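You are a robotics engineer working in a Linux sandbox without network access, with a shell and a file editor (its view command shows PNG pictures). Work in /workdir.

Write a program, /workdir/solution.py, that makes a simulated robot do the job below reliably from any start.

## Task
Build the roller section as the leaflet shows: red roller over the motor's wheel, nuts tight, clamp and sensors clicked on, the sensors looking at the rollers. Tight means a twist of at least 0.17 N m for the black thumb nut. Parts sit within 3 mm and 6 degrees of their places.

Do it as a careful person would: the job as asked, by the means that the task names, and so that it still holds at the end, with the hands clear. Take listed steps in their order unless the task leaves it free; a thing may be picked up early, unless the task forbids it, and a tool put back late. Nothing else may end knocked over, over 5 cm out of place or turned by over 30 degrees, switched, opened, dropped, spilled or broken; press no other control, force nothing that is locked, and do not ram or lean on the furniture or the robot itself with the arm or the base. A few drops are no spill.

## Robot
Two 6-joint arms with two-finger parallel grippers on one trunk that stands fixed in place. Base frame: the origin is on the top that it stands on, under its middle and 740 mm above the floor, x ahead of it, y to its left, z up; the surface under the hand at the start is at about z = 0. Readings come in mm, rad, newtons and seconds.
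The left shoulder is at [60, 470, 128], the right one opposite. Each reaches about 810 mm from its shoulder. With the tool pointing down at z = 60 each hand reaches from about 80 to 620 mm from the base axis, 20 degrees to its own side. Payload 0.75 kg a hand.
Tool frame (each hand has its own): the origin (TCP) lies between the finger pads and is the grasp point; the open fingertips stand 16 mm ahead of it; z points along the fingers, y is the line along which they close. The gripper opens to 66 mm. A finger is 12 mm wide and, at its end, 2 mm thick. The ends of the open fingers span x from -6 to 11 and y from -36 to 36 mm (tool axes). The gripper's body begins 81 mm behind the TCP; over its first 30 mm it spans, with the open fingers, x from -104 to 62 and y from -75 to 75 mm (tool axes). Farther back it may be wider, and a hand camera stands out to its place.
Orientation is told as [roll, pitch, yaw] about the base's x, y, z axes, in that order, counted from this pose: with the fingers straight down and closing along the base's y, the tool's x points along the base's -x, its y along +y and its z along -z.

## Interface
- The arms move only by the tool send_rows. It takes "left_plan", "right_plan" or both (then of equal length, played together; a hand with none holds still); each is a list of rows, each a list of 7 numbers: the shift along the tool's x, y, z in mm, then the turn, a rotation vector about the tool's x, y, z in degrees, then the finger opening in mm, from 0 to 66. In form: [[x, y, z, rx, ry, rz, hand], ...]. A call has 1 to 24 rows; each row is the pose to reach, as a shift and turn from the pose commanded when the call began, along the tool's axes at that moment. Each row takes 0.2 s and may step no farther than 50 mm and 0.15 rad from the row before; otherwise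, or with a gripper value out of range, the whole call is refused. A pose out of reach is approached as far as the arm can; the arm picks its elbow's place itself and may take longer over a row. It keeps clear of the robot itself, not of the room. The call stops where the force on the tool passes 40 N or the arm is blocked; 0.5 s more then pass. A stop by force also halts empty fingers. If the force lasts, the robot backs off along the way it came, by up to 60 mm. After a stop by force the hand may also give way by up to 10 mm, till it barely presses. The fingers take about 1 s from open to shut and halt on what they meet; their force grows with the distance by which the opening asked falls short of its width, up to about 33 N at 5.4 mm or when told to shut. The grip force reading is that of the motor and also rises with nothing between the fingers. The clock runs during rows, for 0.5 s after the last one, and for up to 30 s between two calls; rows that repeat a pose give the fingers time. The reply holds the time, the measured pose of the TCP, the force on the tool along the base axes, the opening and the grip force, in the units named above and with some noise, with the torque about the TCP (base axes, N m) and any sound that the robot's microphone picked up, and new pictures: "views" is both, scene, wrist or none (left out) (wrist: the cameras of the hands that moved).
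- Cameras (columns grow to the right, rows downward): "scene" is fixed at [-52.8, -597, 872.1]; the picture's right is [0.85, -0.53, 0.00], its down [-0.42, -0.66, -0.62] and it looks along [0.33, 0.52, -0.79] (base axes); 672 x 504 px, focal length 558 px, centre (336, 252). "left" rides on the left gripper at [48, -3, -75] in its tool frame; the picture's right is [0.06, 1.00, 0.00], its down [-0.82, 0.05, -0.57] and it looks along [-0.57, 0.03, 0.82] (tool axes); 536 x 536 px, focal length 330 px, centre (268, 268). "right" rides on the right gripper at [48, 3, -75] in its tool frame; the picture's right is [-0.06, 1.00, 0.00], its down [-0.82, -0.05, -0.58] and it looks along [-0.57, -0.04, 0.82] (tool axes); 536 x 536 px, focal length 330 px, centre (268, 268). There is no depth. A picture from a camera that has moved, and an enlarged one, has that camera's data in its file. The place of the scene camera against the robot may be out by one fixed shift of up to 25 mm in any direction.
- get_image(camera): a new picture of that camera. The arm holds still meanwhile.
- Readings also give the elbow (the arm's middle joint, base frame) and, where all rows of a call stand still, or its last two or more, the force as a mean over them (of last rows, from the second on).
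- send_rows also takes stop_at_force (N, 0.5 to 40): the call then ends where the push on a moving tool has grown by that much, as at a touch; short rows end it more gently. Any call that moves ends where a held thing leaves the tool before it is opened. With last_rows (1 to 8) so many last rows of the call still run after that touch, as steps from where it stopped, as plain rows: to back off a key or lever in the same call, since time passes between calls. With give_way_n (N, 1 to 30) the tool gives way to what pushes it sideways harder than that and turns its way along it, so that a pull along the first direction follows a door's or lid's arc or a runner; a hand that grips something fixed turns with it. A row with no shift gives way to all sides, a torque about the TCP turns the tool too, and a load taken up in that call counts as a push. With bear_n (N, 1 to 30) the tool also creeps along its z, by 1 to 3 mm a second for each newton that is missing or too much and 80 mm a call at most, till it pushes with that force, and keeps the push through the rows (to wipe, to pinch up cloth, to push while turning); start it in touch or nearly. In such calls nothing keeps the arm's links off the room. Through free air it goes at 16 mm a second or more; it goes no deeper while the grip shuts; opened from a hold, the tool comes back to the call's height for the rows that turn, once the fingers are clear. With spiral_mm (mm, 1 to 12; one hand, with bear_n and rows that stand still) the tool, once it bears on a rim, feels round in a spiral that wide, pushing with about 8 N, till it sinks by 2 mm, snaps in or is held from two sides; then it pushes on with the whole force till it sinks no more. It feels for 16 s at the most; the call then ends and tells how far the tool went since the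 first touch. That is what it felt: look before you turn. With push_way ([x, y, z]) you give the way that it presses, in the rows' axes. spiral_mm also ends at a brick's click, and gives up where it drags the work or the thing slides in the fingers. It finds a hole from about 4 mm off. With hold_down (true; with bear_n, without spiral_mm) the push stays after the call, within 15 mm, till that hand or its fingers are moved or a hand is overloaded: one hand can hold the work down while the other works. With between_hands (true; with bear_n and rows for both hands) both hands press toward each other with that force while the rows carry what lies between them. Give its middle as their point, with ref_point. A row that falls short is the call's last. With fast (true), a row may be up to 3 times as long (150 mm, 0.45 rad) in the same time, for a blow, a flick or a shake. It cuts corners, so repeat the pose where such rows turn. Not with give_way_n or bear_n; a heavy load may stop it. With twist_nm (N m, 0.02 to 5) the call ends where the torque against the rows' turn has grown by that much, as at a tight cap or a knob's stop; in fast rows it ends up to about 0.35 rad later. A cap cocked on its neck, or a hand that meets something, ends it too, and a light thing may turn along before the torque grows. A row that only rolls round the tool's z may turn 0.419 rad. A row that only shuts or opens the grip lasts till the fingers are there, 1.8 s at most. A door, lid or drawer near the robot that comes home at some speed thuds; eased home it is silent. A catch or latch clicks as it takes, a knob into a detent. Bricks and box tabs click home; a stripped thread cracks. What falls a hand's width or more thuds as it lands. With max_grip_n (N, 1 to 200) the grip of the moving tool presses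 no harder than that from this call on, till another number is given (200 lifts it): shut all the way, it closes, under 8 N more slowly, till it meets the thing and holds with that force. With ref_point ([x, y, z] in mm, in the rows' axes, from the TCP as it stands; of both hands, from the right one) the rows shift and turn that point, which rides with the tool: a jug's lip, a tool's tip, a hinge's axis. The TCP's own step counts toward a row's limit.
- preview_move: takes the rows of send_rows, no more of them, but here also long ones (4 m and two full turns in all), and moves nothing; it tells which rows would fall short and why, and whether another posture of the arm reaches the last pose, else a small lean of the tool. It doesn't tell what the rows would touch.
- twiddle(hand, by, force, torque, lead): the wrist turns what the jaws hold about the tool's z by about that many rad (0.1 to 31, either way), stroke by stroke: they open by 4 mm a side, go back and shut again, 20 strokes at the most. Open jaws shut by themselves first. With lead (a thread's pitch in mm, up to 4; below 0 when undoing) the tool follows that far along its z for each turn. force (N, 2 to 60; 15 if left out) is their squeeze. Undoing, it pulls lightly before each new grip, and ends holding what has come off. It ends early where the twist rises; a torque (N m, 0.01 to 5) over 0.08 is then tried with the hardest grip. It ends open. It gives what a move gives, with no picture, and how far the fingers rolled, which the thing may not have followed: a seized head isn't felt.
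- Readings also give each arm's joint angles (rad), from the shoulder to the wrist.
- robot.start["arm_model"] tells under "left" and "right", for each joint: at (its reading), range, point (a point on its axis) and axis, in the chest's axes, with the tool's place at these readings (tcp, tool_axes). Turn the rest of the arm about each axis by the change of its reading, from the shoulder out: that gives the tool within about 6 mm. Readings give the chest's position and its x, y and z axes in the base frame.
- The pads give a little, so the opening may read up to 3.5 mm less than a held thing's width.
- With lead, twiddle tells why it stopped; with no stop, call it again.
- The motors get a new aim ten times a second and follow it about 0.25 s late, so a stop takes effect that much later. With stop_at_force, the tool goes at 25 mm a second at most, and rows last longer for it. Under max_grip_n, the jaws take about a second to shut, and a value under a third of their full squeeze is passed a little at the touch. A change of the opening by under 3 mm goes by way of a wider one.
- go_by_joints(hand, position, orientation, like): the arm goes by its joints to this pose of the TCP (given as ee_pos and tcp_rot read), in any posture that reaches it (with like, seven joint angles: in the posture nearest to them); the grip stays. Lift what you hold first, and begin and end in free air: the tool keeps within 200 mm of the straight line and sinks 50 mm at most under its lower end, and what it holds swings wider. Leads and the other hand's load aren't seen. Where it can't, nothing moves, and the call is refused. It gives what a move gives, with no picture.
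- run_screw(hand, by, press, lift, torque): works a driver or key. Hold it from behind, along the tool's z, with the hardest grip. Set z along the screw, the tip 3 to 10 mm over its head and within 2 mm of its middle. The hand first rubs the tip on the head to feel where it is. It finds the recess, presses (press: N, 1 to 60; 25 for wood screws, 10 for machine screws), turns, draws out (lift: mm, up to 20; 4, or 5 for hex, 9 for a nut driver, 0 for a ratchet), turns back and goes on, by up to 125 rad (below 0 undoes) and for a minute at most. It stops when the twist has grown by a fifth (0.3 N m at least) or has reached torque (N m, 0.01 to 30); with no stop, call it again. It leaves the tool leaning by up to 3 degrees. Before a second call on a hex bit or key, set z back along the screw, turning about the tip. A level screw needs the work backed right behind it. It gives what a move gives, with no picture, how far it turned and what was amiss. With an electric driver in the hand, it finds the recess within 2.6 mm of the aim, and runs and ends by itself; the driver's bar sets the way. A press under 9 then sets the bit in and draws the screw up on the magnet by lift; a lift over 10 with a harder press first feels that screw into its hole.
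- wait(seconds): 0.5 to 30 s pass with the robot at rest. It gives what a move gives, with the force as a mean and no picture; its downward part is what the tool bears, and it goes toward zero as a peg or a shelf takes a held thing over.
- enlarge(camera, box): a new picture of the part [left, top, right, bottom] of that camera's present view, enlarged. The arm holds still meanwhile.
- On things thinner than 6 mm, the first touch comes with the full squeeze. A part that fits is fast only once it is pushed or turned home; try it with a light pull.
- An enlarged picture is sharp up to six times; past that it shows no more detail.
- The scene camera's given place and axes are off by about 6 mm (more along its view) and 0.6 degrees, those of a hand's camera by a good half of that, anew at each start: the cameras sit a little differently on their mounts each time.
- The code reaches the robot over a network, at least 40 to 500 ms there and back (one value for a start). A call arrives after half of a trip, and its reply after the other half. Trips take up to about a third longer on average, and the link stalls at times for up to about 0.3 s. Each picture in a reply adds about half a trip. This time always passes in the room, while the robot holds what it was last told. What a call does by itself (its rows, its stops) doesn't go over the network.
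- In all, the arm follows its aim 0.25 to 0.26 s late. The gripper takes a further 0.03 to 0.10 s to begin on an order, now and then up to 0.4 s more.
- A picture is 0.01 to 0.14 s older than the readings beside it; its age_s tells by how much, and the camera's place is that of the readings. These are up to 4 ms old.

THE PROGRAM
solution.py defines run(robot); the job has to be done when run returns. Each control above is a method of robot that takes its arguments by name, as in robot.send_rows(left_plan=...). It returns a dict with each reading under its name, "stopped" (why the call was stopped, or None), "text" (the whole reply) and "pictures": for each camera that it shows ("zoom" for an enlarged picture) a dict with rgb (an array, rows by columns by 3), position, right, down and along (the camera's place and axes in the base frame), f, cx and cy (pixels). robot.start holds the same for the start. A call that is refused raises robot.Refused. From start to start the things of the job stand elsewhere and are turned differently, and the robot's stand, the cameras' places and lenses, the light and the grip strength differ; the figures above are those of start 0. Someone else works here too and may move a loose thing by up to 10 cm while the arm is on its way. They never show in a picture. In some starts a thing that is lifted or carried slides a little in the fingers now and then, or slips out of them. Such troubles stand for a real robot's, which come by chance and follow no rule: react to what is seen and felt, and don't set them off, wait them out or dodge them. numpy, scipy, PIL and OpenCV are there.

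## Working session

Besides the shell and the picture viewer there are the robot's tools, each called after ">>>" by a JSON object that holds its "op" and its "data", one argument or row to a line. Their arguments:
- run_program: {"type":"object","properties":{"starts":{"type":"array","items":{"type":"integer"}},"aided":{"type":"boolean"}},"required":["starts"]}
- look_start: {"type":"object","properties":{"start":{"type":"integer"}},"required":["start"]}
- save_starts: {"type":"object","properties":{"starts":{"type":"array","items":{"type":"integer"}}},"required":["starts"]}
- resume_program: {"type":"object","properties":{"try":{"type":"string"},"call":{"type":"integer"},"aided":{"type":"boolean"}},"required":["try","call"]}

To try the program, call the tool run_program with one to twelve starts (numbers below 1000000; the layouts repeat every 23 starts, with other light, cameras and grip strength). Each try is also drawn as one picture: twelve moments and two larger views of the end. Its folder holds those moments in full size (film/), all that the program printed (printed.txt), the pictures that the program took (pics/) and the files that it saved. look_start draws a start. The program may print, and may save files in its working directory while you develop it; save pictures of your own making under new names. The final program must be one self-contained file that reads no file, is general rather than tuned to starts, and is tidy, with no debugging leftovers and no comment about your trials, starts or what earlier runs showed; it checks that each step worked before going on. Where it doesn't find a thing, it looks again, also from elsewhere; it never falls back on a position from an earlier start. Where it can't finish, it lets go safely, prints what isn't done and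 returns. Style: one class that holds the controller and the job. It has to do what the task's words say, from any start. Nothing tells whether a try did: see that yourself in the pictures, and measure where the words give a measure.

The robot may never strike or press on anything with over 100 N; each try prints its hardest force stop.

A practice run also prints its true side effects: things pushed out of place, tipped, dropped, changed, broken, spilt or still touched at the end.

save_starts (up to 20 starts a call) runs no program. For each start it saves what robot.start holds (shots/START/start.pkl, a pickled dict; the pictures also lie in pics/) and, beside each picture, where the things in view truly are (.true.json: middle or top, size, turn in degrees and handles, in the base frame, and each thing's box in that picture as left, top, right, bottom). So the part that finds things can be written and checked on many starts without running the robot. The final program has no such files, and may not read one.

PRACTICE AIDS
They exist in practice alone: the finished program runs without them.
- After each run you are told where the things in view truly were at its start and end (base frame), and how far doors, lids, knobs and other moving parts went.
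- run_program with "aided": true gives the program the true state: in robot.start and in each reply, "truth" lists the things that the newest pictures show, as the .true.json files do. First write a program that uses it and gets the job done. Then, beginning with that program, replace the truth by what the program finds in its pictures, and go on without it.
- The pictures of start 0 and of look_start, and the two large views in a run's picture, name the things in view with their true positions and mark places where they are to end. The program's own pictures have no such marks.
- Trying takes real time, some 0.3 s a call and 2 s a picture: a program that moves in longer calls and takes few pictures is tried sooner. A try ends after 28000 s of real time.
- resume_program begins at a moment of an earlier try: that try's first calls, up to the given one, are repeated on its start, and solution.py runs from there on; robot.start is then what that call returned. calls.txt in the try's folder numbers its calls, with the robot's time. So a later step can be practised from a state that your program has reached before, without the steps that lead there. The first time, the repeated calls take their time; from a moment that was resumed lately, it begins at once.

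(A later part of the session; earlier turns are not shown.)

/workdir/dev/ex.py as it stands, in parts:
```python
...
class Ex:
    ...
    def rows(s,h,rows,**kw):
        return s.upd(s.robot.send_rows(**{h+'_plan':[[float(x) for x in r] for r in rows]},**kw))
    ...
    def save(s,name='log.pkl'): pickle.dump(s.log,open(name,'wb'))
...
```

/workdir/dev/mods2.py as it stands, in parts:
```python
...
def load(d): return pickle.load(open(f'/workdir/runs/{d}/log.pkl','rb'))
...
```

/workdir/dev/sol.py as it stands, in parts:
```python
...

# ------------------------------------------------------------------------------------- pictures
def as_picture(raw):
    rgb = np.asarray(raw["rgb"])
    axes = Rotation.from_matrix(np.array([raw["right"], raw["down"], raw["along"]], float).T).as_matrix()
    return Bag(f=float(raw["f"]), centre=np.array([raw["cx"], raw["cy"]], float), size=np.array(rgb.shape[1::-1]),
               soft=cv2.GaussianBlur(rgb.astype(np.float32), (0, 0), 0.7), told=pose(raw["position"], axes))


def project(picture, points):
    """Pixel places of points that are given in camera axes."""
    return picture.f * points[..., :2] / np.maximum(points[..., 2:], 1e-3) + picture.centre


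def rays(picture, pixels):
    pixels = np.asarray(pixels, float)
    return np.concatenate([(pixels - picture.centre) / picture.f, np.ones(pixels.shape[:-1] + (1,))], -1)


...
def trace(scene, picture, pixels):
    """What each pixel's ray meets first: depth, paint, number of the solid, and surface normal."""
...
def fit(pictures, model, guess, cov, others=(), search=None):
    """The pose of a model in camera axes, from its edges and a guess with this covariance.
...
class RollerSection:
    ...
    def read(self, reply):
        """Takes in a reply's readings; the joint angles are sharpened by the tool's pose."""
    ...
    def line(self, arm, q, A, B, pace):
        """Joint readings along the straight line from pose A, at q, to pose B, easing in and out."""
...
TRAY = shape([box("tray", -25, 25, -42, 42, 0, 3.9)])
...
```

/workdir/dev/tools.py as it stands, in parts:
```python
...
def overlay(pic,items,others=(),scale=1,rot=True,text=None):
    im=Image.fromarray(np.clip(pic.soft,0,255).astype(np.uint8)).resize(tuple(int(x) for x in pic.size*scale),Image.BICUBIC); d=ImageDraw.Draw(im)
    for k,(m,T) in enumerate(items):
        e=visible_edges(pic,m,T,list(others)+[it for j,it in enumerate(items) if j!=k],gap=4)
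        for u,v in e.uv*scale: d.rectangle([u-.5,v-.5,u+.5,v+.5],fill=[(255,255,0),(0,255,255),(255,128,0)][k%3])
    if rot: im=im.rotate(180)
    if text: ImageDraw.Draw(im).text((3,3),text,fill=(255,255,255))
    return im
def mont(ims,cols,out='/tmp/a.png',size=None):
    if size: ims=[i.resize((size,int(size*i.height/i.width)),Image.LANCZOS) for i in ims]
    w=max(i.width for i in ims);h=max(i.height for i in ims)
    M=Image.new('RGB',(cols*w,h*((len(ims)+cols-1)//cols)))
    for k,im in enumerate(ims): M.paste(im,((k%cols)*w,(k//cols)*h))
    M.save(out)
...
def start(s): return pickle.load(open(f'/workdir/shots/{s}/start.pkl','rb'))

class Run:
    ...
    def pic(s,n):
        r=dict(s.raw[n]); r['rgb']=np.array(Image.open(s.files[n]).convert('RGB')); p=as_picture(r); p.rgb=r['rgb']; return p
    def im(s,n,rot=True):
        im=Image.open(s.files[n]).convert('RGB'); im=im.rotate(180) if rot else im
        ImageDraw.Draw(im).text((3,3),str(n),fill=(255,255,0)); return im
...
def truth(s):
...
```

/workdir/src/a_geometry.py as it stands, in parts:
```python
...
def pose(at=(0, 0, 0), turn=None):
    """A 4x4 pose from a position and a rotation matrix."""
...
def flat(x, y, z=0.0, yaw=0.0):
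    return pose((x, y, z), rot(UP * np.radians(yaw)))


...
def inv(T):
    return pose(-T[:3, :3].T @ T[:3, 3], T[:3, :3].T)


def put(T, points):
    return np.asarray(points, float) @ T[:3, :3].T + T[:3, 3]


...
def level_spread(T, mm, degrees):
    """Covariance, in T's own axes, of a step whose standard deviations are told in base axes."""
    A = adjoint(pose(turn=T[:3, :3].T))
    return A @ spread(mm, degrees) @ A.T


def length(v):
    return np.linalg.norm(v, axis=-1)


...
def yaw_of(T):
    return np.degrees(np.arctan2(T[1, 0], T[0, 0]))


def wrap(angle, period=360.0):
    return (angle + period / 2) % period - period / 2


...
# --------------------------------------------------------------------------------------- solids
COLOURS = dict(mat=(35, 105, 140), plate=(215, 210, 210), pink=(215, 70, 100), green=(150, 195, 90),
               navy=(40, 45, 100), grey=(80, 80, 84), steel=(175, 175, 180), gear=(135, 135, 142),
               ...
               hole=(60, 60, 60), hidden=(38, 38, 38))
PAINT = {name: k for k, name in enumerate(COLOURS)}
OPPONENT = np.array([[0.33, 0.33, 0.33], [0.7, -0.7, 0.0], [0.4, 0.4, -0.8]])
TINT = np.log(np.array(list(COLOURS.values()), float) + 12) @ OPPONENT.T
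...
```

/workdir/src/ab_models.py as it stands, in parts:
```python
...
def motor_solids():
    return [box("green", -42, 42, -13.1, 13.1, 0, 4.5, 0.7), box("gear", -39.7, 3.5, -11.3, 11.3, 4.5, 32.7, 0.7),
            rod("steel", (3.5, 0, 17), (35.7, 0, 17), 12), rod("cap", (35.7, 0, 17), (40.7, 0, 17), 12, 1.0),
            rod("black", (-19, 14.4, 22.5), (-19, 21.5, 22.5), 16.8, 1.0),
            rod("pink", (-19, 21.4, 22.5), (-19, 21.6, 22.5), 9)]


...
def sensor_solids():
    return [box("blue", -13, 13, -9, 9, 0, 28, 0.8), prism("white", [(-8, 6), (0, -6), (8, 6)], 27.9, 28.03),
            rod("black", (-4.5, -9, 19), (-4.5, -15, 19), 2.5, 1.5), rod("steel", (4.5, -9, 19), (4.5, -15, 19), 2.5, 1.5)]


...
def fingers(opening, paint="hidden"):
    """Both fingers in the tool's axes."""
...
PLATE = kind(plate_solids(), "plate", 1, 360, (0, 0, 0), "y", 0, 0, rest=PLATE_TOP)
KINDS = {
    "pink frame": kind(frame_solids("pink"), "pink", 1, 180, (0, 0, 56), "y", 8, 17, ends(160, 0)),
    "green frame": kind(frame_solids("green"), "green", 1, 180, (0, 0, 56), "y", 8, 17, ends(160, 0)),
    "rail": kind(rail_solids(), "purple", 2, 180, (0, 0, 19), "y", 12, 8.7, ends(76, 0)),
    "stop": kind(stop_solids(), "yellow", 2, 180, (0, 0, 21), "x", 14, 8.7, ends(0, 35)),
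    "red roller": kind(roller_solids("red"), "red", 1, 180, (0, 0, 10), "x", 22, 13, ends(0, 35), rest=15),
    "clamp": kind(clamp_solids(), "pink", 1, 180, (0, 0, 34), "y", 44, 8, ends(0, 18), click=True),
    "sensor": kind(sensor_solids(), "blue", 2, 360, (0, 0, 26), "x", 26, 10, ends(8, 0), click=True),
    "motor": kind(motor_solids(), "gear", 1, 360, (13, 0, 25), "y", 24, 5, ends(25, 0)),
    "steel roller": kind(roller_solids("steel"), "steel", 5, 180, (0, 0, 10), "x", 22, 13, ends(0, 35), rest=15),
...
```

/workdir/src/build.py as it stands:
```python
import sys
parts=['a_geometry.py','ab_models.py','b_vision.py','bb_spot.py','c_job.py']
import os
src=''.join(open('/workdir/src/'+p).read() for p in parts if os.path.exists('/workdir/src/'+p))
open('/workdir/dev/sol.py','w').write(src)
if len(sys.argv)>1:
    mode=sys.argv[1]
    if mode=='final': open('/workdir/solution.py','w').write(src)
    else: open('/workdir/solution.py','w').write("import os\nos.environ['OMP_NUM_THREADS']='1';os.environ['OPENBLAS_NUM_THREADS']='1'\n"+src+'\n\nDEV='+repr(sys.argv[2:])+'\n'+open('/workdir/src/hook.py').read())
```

```bash
cd /workdir/src; python - <<'EOF'
s=open('a_geometry.py').read()
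a=s.index('COLOURS = dict'); b=s.index('PAINT = {')
s=s[:a]+'''COLOURS = dict(mat=(35, 82, 103), plate=(192, 187, 182), pink=(150, 60, 78), green=(104, 136, 72),
               navy=(32, 36, 72), grey=(66, 66, 68), steel=(140, 142, 144), gear=(114, 115, 117),
               black=(34, 34, 34), red=(148, 51, 58), purple=(115, 106, 146), yellow=(164, 144, 58),
               blue=(52, 84, 130), white=(200, 198, 198), cap=(91, 84, 86), tray=(60, 60, 62),
               hole=(36, 36, 36), hidden=(33, 33, 33))
'''+s[b:]
open('a_geometry.py','w').write(s)
s=open('ab_models.py').read()
s=s.replace('"sensor": kind(sensor_solids(), "blue"','"sensor": kind(sensor_solids(), "white"')
s=s.replace('"motor": kind(motor_solids(), "gear"','"motor": kind(motor_solids(), "gear"')
open('ab_models.py','w').write(s)
EOF
cat > bb_spot.py <<'EOF'
def likeness(picture):
    """For each paint, how well each pixel of the halved picture matches it (0 to 1). The mat is the reference."""
    tint = np.log(cv2.resize(picture.soft, None, fx=0.5, fy=0.5, interpolation=cv2.INTER_AREA) + 12) @ OPPONENT.T
    teal = length((tint - TINT[PAINT["mat"]])[..., 1:]) < 0.25
    if teal.mean() > 0.02:
        tint -= (np.median(tint[teal], 0) - TINT[PAINT["mat"]]) * (0.6, 0.2, 0.8)
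    tint, cost = tint.astype(np.float32), []
    for bright, *colour in TINT:
        depth, hue = np.hypot(*colour), np.arctan2(colour[1], colour[0])
        lighter = tint[..., 0] - bright
        deeper = tint[..., 1] * np.cos(hue) + tint[..., 2] * np.sin(hue) - depth * (1 + 0.4 * np.minimum(lighter, 0.3))
        aside = tint[..., 2] * np.cos(hue) - tint[..., 1] * np.sin(hue)
        cost.append((lighter / 0.38) ** 2 + (deeper / (0.05 + 0.2 * depth)) ** 2 + (aside / (0.05 + 0.04 * depth)) ** 2)
    cost = np.array(cost, np.float32)
    return np.exp(-(cost - np.minimum(cost.min(0), 9)) / 4)


def draw(canvas, outlines, values):
    for uv, value in zip(outlines, values):
        corners = np.round(16 * np.clip(uv - 0.5, -4e3, 4e3)).astype(np.int32)
        cv2.fillConvexPoly(canvas, cv2.convexHull(corners), value, shift=4)
    return canvas


def on_level(picture, camera, pixel, height):
    """The point at this height that a pixel shows."""
    ray = camera[:3, :3] @ rays(picture, pixel)
    return camera[:3, 3] + ray * (height - camera[2, 3]) / min(ray[2], -1e-3)


def uncovered(picture, scene):
    """The pixels of the halved picture that none of these things cover."""
    seen = [put(T, s.corners) for model, T in scene for s in model.solids if s.paint != PAINT["tray"]]
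    outlines = [project(picture, np.c_[c[:, :2], np.maximum(c[:, 2], 4)]) / 2 for c in seen if c[:, 2].max() > 4]
    return cv2.erode(draw(np.ones(picture.size[::-1] // 2, np.uint8), outlines, itertools.repeat(0)), np.ones((3, 3)))


def in_sight(picture, model, T, others):
    """The share of a model that the picture shows, with these other things about."""
    seen = put(T, model.rows[::max(1, len(model.rows) // 150), :3])
    uv = project(picture, seen)
    inside = (seen[:, 2] > 15) & (uv > 0).all(1) & (uv < picture.size).all(1)
    return (trace(others, picture, uv[inside])[0] > seen[inside, 2] - 6).sum() / len(seen)


def match_outline(picture, camera, free, kind, pixel, lies):
    """Of these ways to lie near a pixel, the one whose coloured outline matches best: its score, pose and pixel."""
    model, view = kind.model, inv(camera)
    middle = (model.corners.min(0) + model.corners.max(0)) / 2
    size = length(np.ptp(model.corners, axis=0)) * picture.f
    size /= put(view, on_level(picture, camera, pixel, put(lies[0], middle)[2]))[2]
    scale = min(1.0, 56 / size)
    half = int(0.6 * size * scale) + 4
    room = half + int(0.35 * size * scale) + 2
    crop = np.array([[2 * scale, 0, 0], [0, 2 * scale, 0]]) + np.outer(room - 0.5 - (pixel - 1) * scale, (0, 0, 1))
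    cut = lambda image: cv2.warpAffine(cv2.blur(image, (max(1, round(0.5 / scale)),) * 2), crop, (2 * room, 2 * room))
    maps = {p: cut((2 * picture.likeness[p] - 1) * free) for p in {s.paint for s in model.solids}}
    around = cut(picture.likeness[kind.paint] * free)
    best = -np.inf, None, None
    for lie in lies:
        centre = put(lie, middle)
        T = pose(on_level(picture, camera, pixel, centre[2]) - centre) @ lie
        solids = sorted(model.solids, key=lambda s: put(T, s.corners)[:, 2].max())
        outlines = [(project(picture, put(view @ T, s.corners)) - pixel) * scale + half for s in solids]
        drawn = draw(np.zeros((2 * half, 2 * half), np.uint8), outlines, [s.paint for s in solids])
        inside = (drawn > 0).astype(np.float32)
        ring = cv2.dilate(inside, np.ones((7, 7))) - cv2.dilate(inside, np.ones((3, 3)))
        score = sum(cv2.matchTemplate(image, (drawn == p).astype(np.float32), cv2.TM_CCORR) for p, image in maps.items())
        score = score / (inside.sum() + 1) - cv2.matchTemplate(around, ring, cv2.TM_CCORR) / (ring.sum() + 1)
        _, top, _, at = cv2.minMaxLoc(score)
        if top > best[0]:
            found = pixel + (np.array(at) - (room - half)) / scale
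            best = top, pose(on_level(picture, camera, found, centre[2]) - centre) @ lie, found
    return best


def spot(picture, camera, scene, kind, rests):
    """Rough poses of the things of this kind in a picture, the likeliest first; scene is what is known already."""
    if not hasattr(picture, "likeness"):
        picture.likeness = likeness(picture)
    free = uncovered(picture, scene)
    patch = np.sort(np.ptp(np.vstack([s.corners for s in kind.model.solids if s.paint == kind.paint]), axis=0))
    extent = np.sort(np.ptp(kind.model.corners, axis=0))
    blobs = ((picture.likeness[kind.paint] * free) > 0.55).astype(np.uint8)
    _, _, stats, centres = cv2.connectedComponentsWithStats(cv2.morphologyEx(blobs, cv2.MORPH_CLOSE, np.ones((3, 3))))
    yaw_step = min(15.0, 60 * extent[0] / extent[2] + 1)
    found = []
    for area, pixel in zip(stats[1:, 4], 2 * centres[1:] + 1):
        at = on_level(picture, camera, pixel, kind.rest + 10)
        area *= (2 * put(inv(camera), at)[2] / picture.f) ** 2
        if not (on_table(at) and 0.08 * patch[1] * patch[2] < area < 3 * extent[1] * extent[2]):
            continue
        for rest, period in rests:
            lies = [flat(0, 0, 0, yaw) @ rest for yaw in np.arange(0, period, yaw_step)]
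            score, T, near = match_outline(picture, camera, free, kind, pixel, lies)
            if score > -0.1:
                lies = [flat(0, 0, 0, k * yaw_step / 2) @ pose(rest[:3, 3], T[:3, :3]) for k in (-2, -1, 0, 1, 2)]
                found.append(match_outline(picture, camera, free, kind, near, lies)[:2])
    return sorted((hit for hit in found if hit[0] > 0.0), key=lambda hit: -hit[0])


def on_table(at):
    return 40 < at[0] < 720 and abs(at[1]) < 640


EOF
python build.py; cd ../dev; cat > det.py <<'EOF'
from tools import *
import collections
OUT=[]
for s in [int(a) for a in sys.argv[2:]]:
    r=Run('010_start%d'%s); tr=truth(s)
    for v in r.log['views']:
        p=r.pic(v['n']); view=inv(v['camera']); t0=time.time()
        base=[(fingers(round(v['width'])),inv(v['mount'])),(PLATE.model,view@v['plate'])]
        for name,kind in KINDS.items():
            for score,T in spot(p,v['camera'],base,kind,[(flat(0,0,kind.rest),kind.period)])[:8]:
                others=base+[(TRAY,view@flat(T[0,3],T[1,3],0,yaw_of(T)))]*(kind.rest>0)
                f=fit([p],kind.model,view@T,level_spread(T,(4,4,2),(0.3,0.3,6)),others)
                U=v['camera']@f.T
                d=[(length(U[:2,3]-W[:2,3]),abs(wrap(yaw_of(U)-yaw_of(W),kind.period))) for n,W in tr if n==name]
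                ok=any(a<22 and (b<10 or name=='nut') for a,b in d)
                OUT.append(dict(s=s,n=v['n'],name=name,score=score,sup=f.support,count=f.count,sight=in_sight(p,kind.model,f.T,base),ok=ok,T=f.T,U=U))
pickle.dump(OUT,open(sys.argv[1],'wb'))
EOF
time (python det.py /tmp/d1.pkl 1 2 4 5 & python det.py /tmp/d2.pkl 6 7 9 10; wait)
cat > det2.py <<'EOF'
from tools import *
O=pickle.load(open('/tmp/d1.pkl','rb'))+pickle.load(open('/tmp/d2.pkl','rb'))
for name in KINDS:
    for ok in (True,False):
        x=np.array([(o['score'],o['sup'],o['count']) for o in O if o['name']==name and o['ok']==ok and o['sight']>0.8]).reshape(-1,3)
        if len(x): print('%12s'%name,ok,len(x),'score',np.percentile(x[:,0],[0,10,50,90,100]),'sup',np.percentile(x[:,1],[0,10,50,90,100]),'n',np.percentile(x[:,2],[0,10,50]))
EOF
python det2.py
```

```text
  pink frame True 18 score [0.37 0.38 0.52 0.66 0.67] sup [0.79 0.83 0.87 0.94 0.94] n [130.  140.7 178. ]
  pink frame False 4 score [0.42 0.42 0.52 0.64 0.64] sup [0.84 0.85 0.89 0.93 0.93] n [140. 140. 143.]
 green frame True 24 score [0.36 0.41 0.51 0.61 0.65] sup [0.7  0.77 0.89 0.97 0.97] n [ 74.   80.6 169. ]
 green frame False 1 score [0.63 0.63 0.63 0.63 0.63] sup [0.88 0.88 0.88 0.88 0.88] n [87. 87. 87.]
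        rail True 45 score [0.03 0.21 0.35 0.46 0.58] sup [0.53 0.62 0.9  0.96 0.97] n [37.  53.4 94. ]
        rail False 3 score [0.01 0.02 0.02 0.17 0.2 ] sup [0.09 0.1  0.13 0.31 0.36] n [85.  87.4 97. ]
        stop True 53 score [0.01 0.53 0.66 0.75 0.79] sup [0.49 0.6  0.76 0.83 0.94] n [26. 36. 45.]
        stop False 6 score [0.15 0.15 0.69 0.7  0.7 ] sup [0.63 0.63 0.77 0.83 0.85] n [29. 29. 34.]
  red roller True 20 score [0.59 0.7  0.75 0.8  0.81] sup [0.71 0.74 0.83 0.89 0.91] n [20.  29.9 47. ]
  red roller False 12 score [0.   0.01 0.25 0.77 0.78] sup [0.3  0.38 0.52 0.86 0.88] n [ 8.  11.2 29. ]
       clamp True 13 score [0.77 0.79 0.82 0.87 0.87] sup [0.75 0.83 0.91 0.93 0.94] n [31.  31.4 36. ]
       clamp False 29 score [0.01 0.08 0.31 0.86 0.88] sup [0.15 0.18 0.27 0.91 0.95] n [16.  25.8 32. ]
      sensor True 3 score [0.48 0.5  0.55 0.56 0.56] sup [0.48 0.54 0.81 0.81 0.82] n [23. 26. 38.]
      sensor False 208 score [0.01 0.39 0.67 0.76 0.83] sup [0.01 0.02 0.1  0.79 0.88] n [10. 21. 34.]
       motor True 14 score [0.24 0.26 0.58 0.63 0.68] sup [0.73 0.76 0.85 0.9  0.9 ] n [16.  20.3 74. ]
       motor False 25 score [0.   0.02 0.1  0.25 0.26] sup [0.05 0.08 0.21 0.31 0.44] n [21.  26.6 69. ]
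steel roller True 47 score [0.06 0.12 0.28 0.38 0.43] sup [0.46 0.67 0.82 0.89 0.93] n [29.  39.6 50. ]
steel roller False 66 score [0.01 0.12 0.41 0.52 0.6 ] sup [0.09 0.13 0.31 0.47 0.57] n [ 8. 19. 33.]
         nut True 75 score [0.04 0.1  0.32 0.45 0.61] sup [0.67 0.77 0.82 0.84 0.84] n [10. 14. 15.]
         nut False 54 score [0.   0.08 0.31 0.44 0.53] sup [0.02 0.33 0.82 0.84 0.84] n [ 7.  11.3 15. ]
real	3m45.697s
user	7m14.204s
sys	0m1.387s
```

```bash
cd /workdir/dev; cat > det3.py <<'EOF'
from tools import *
O=pickle.load(open('/tmp/d1.pkl','rb'))+pickle.load(open('/tmp/d2.pkl','rb'))
R={}
def crop(o,half=None):
    r=R.get(o['s']) or Run('010_start%d'%o['s']); R[o['s']]=r
    p=r.pic(o['n']); m=KINDS[o['name']].model; uv=project(p,put(o['T'],m.corners)); c=(uv.min(0)+uv.max(0))/2; h=np.ptp(uv,axis=0).max()/2+10
    k=max(1,int(70/h)); im=overlay(p,[(m,o['T'])],scale=k,rot=False).crop(tuple(int(k*x) for x in np.r_[c-h,c+h])).resize((130,130)).rotate(180)
    ImageDraw.Draw(im).text((2,2),'%s %.2f %.2f'%(o['name'][:6],o['score'],o['sup']),fill=(255,255,255)); return im
sel=[o for o in O if o['sight']>0.8 and not o['ok'] and o['sup']>0.42 and o['name'] in('sensor','steel roller','red roller','motor')]
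sel.sort(key=lambda o:(o['name'],-o['sup']))
print(len(sel)); mont([crop(o) for o in sel[:120]],15)
EOF
python det3.py
```

```text
97
```

View /tmp/a.png

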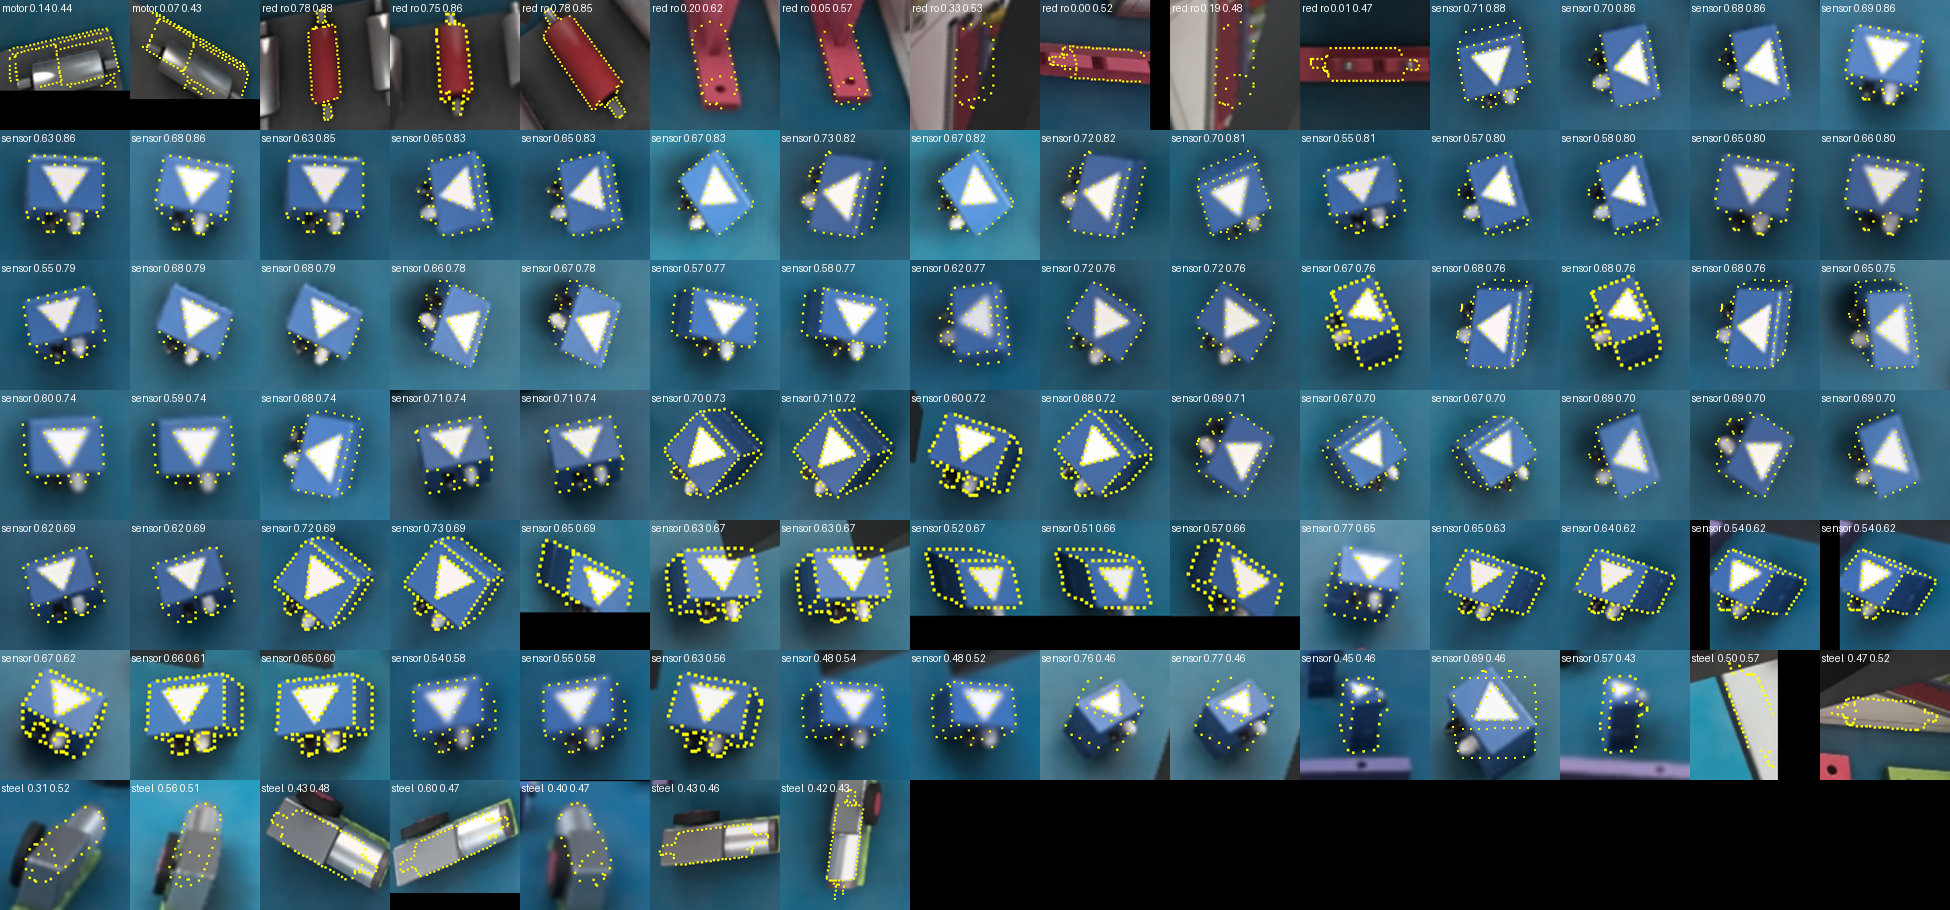

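```bash
cd /workdir/dev; cat > leaf.py <<'EOF'
from tools import *
ims=[]
for s in (1,5,6,9):
    r=Run('010_start%d'%s); V=r.log['views']
    for k in (6,10):
        v=V[k]; p=r.pic(v['n']); im=Image.fromarray(p.rgb); d=ImageDraw.Draw(im); view=inv(v['camera'])
        def ln(a,b,c):
            P=put(view,np.linspace(a,b,30)); P=P[P[:,2]>5]; uv=project(p,P); d.line([tuple(x) for x in uv],fill=c)
        for x in (520,560,600,700): ln((x,-300,0),(x,300,0),(255,255,0))
        for y in (-200,-150,150,200): ln((500,y,0),(750,y,0),(255,255,0))
        ims.append(im.rotate(180))
    print(s,V[6]['plate'][:2,3])
mont(ims,4,size=480)
EOF
python leaf.py
```

```text
1 [307.17  40.31]
5 [305.07  41.57]
6 [302.9   36.61]
9 [309.06  47.38]
```

View /tmp/a.png

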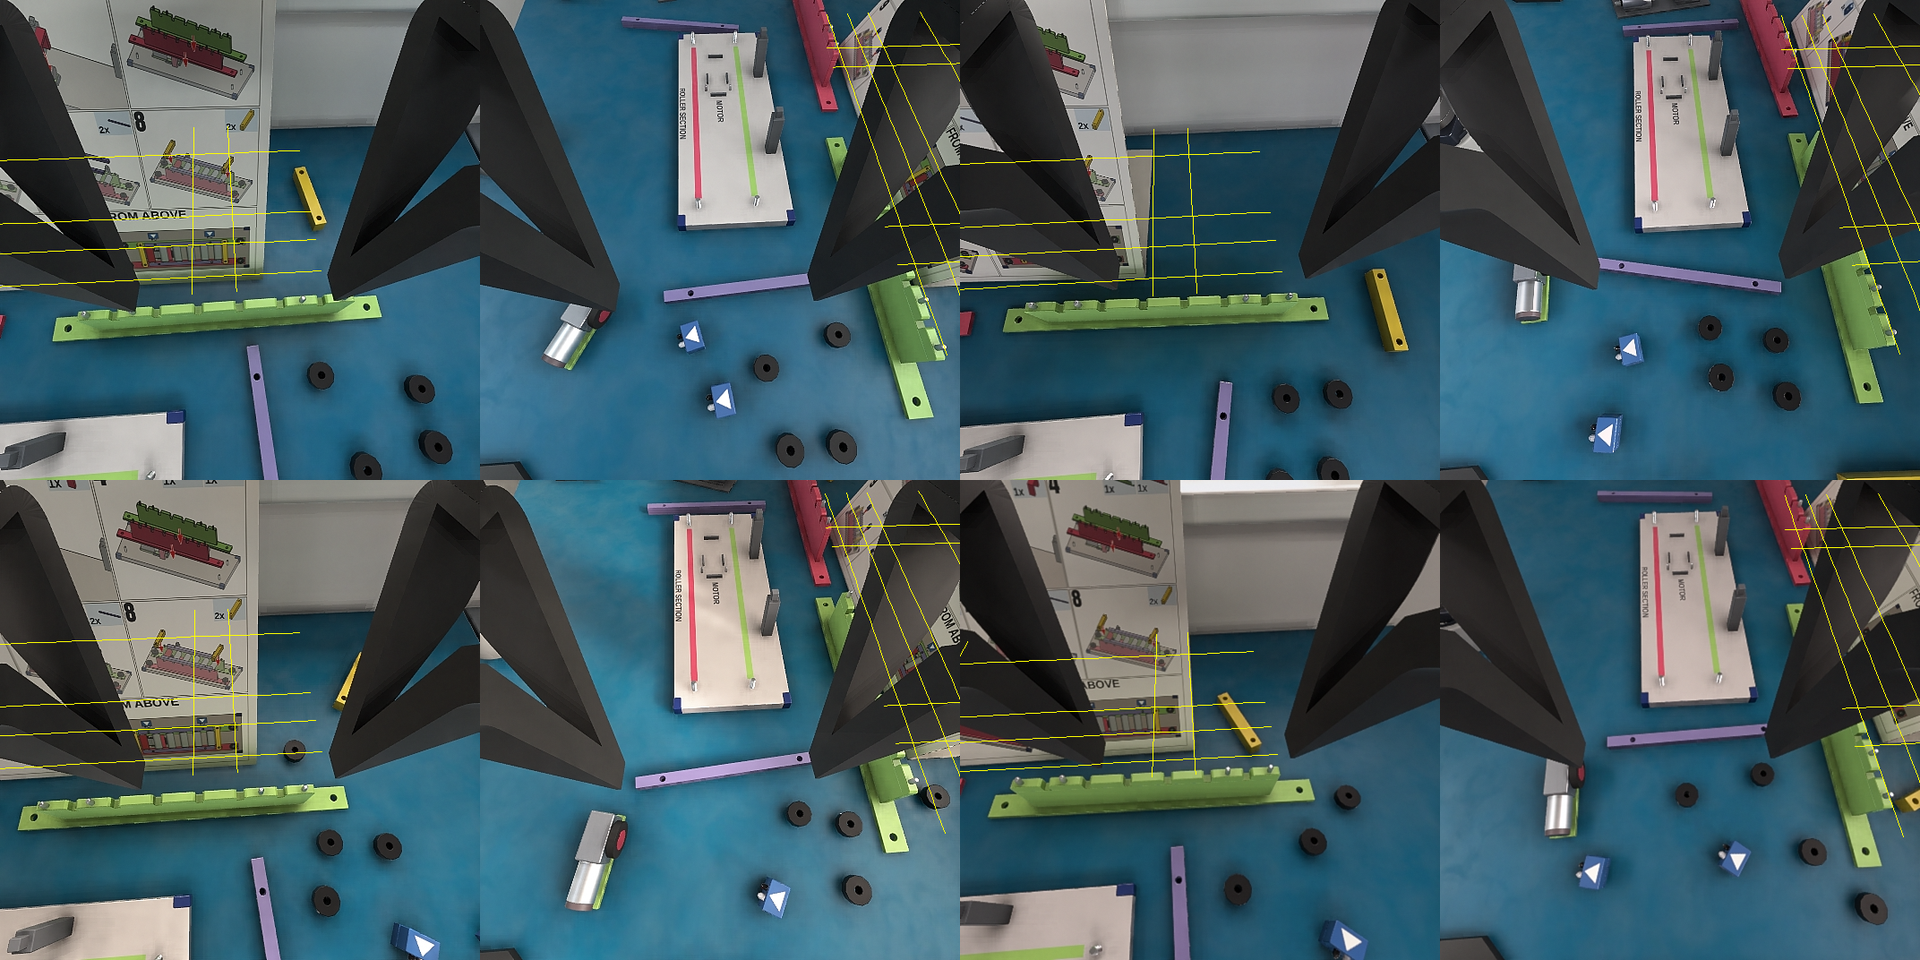

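```bash
cd /workdir/dev; ls ../runs/009_start0/film; python -c "
from PIL import Image
import glob
f=sorted(glob.glob('../runs/009_start0/film/*'))[6]; print(f); im=Image.open(f); print(im.size); im.crop((336,0,672,330)).resize((1008,990),Image.LANCZOS).save('/tmp/a.png')"; cat ../runs/009_start0/pics/000_scene.json
```

```text
00_0s.png
01_11s.png
02_18s.png
03_33s.png
04_47s.png
05_58s.png
06_68s.png
07_82s.png
08_100s.png
09_115s.png
10_125s.png
11_134s.png
../runs/009_start0/film/06_68s.png
(640, 400)
{"position": [-52.8, -597.0, 872.1], "right": [0.8454, -0.5341, 0.0], "down": [-0.4195, -0.664, -0.6189], "along": [0.3306, 0.5232, -0.7855], "f": 558.4, "cx": 336.0, "cy": 252.0, "age_s": 0.063}
```

View /tmp/a.png

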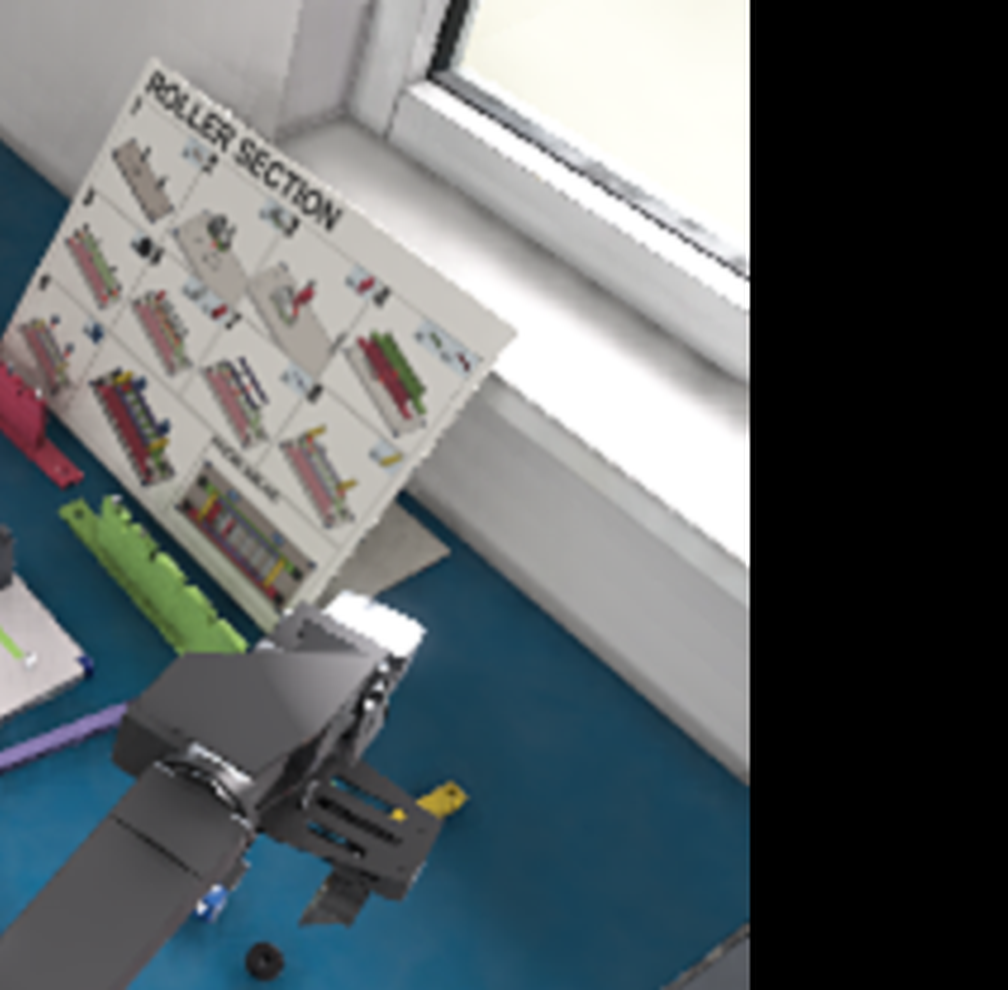

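```bash
cd /workdir/dev; python - <<'EOF'
from tools import *
from scipy.optimize import least_squares
st=start(0); p=as_picture(st['pictures']['scene']); C=p.told
br=on_level(p,C,np.array([471.7,266.7]),0); print(br)
def f(x):
    lean,h,w,yaw=x; T=flat(br[0],br[1],0,yaw); up=np.array([np.sin(lean),0,np.cos(lean)])*h
    P=put(inv(C)@T,[up,up+(0,w,0)]); return (project(p,P)-[(572.9,139.4),(420.8,24.4)]).ravel()
r=least_squares(f,[0.3,350,400,0]); print(np.degrees(r.x[0]),r.x,r.fun)
EOF
```

```text
[ 518.25 -188.08    0.  ]
32.761665221609164 [  0.57 295.17 427.47  -0.85] [ 0.  0.  0. -0.]
```

```bash
cd /workdir/dev; python - <<'EOF'
from tools import *
# where the mat ends (walls) in a few starts
for s in (1,5,9):
    r=Run('010_start%d'%s); pts=[]
    for v in r.log['views']:
        p=r.pic(v['n']); L=likeness(p); m=cv2.erode((L[0]>0.9).astype(np.uint8),np.ones((5,5))); vv,uu=np.nonzero(m)
        ray=rays(p,np.c_[uu,vv]*2.0+1)@v['camera'][:3,:3].T; ok=ray[:,2]<-0.2
        pts.append(v['camera'][:3,3]+ray[ok]*(-v['camera'][2,3]/ray[ok,2:]))
    P=np.vstack(pts); print(s,np.percentile(P[:,:2],[0.02,99.98],axis=0))
EOF
grep -h "" /workdir/runs/010_start1/printed.txt | head; python - <<'EOF'
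import pickle
L=pickle.load(open('/workdir/runs/010_start1/log.pkl','rb'))
print(L['calls'][2][3]['text']); print([k for k in L['calls'][2][3]])
EOF
```

```text
1 [[ -35.1  -555.66]
 [ 737.78  628.22]]
5 [[ -20.38 -551.96]
 [ 734.9   628.56]]
9 [[ -11.42 -549.34]
 [ 739.22  647.29]]
t: 5.9
left_ee_pos: [368.7, 194.0, 216.8]
left_tcp_rot: [0.014, 0.016, -0.003]
left_ft_force: [0.1, 0.2, -3.0]
left_wrist_torque: [-0.02, -0.05, -0.01]
left_width: 65.9
left_finger_force: 0.0
left_joint angles: [0.73, 0.201, 0.0, 1.349, 0.0, 1.613, 0.726]
left_elbow: [147.2, 389.6, 410.8]
right_ee_pos: [291.2, -400.0, 190.1]
right_tcp_rot: [-0.003, -0.006, 0.349]
right_ft_force: [4.7, 1.1, 1.3]
right_wrist_torque: [-0.08, 0.0, 0.02]
right_width: 66.2
right_finger_force: 0.0
right_joint angles: [0.298, -0.384, 0.0, 2.084, -0.003, 1.436, -0.051]
right_elbow: [3.6, -486.6, 430.2]
right joints allow a turn about the tool's z of: [2.967, -2.967]
chest position: [-0.0, -0.0, 127.9]
chest axes: [[1.0, 0.0, 0.0], [0.0, 1.0, 0.0], [0.0, 0.0, 1.0]]
['stopped', 'text', 't', 'left_ee_pos', 'left_tcp_rot', 'left_ft_force', 'left_wrist_torque', 'left_width', 'left_finger_force', 'left_joint angles', 'left_elbow', 'right_ee_pos', 'right_tcp_rot', 'right_ft_force', 'right_wrist_torque', 'right_width', 'right_finger_force', 'right_joint angles', 'right_elbow', "right joints allow a turn about the tool's z of", 'chest position', 'chest axes']
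```

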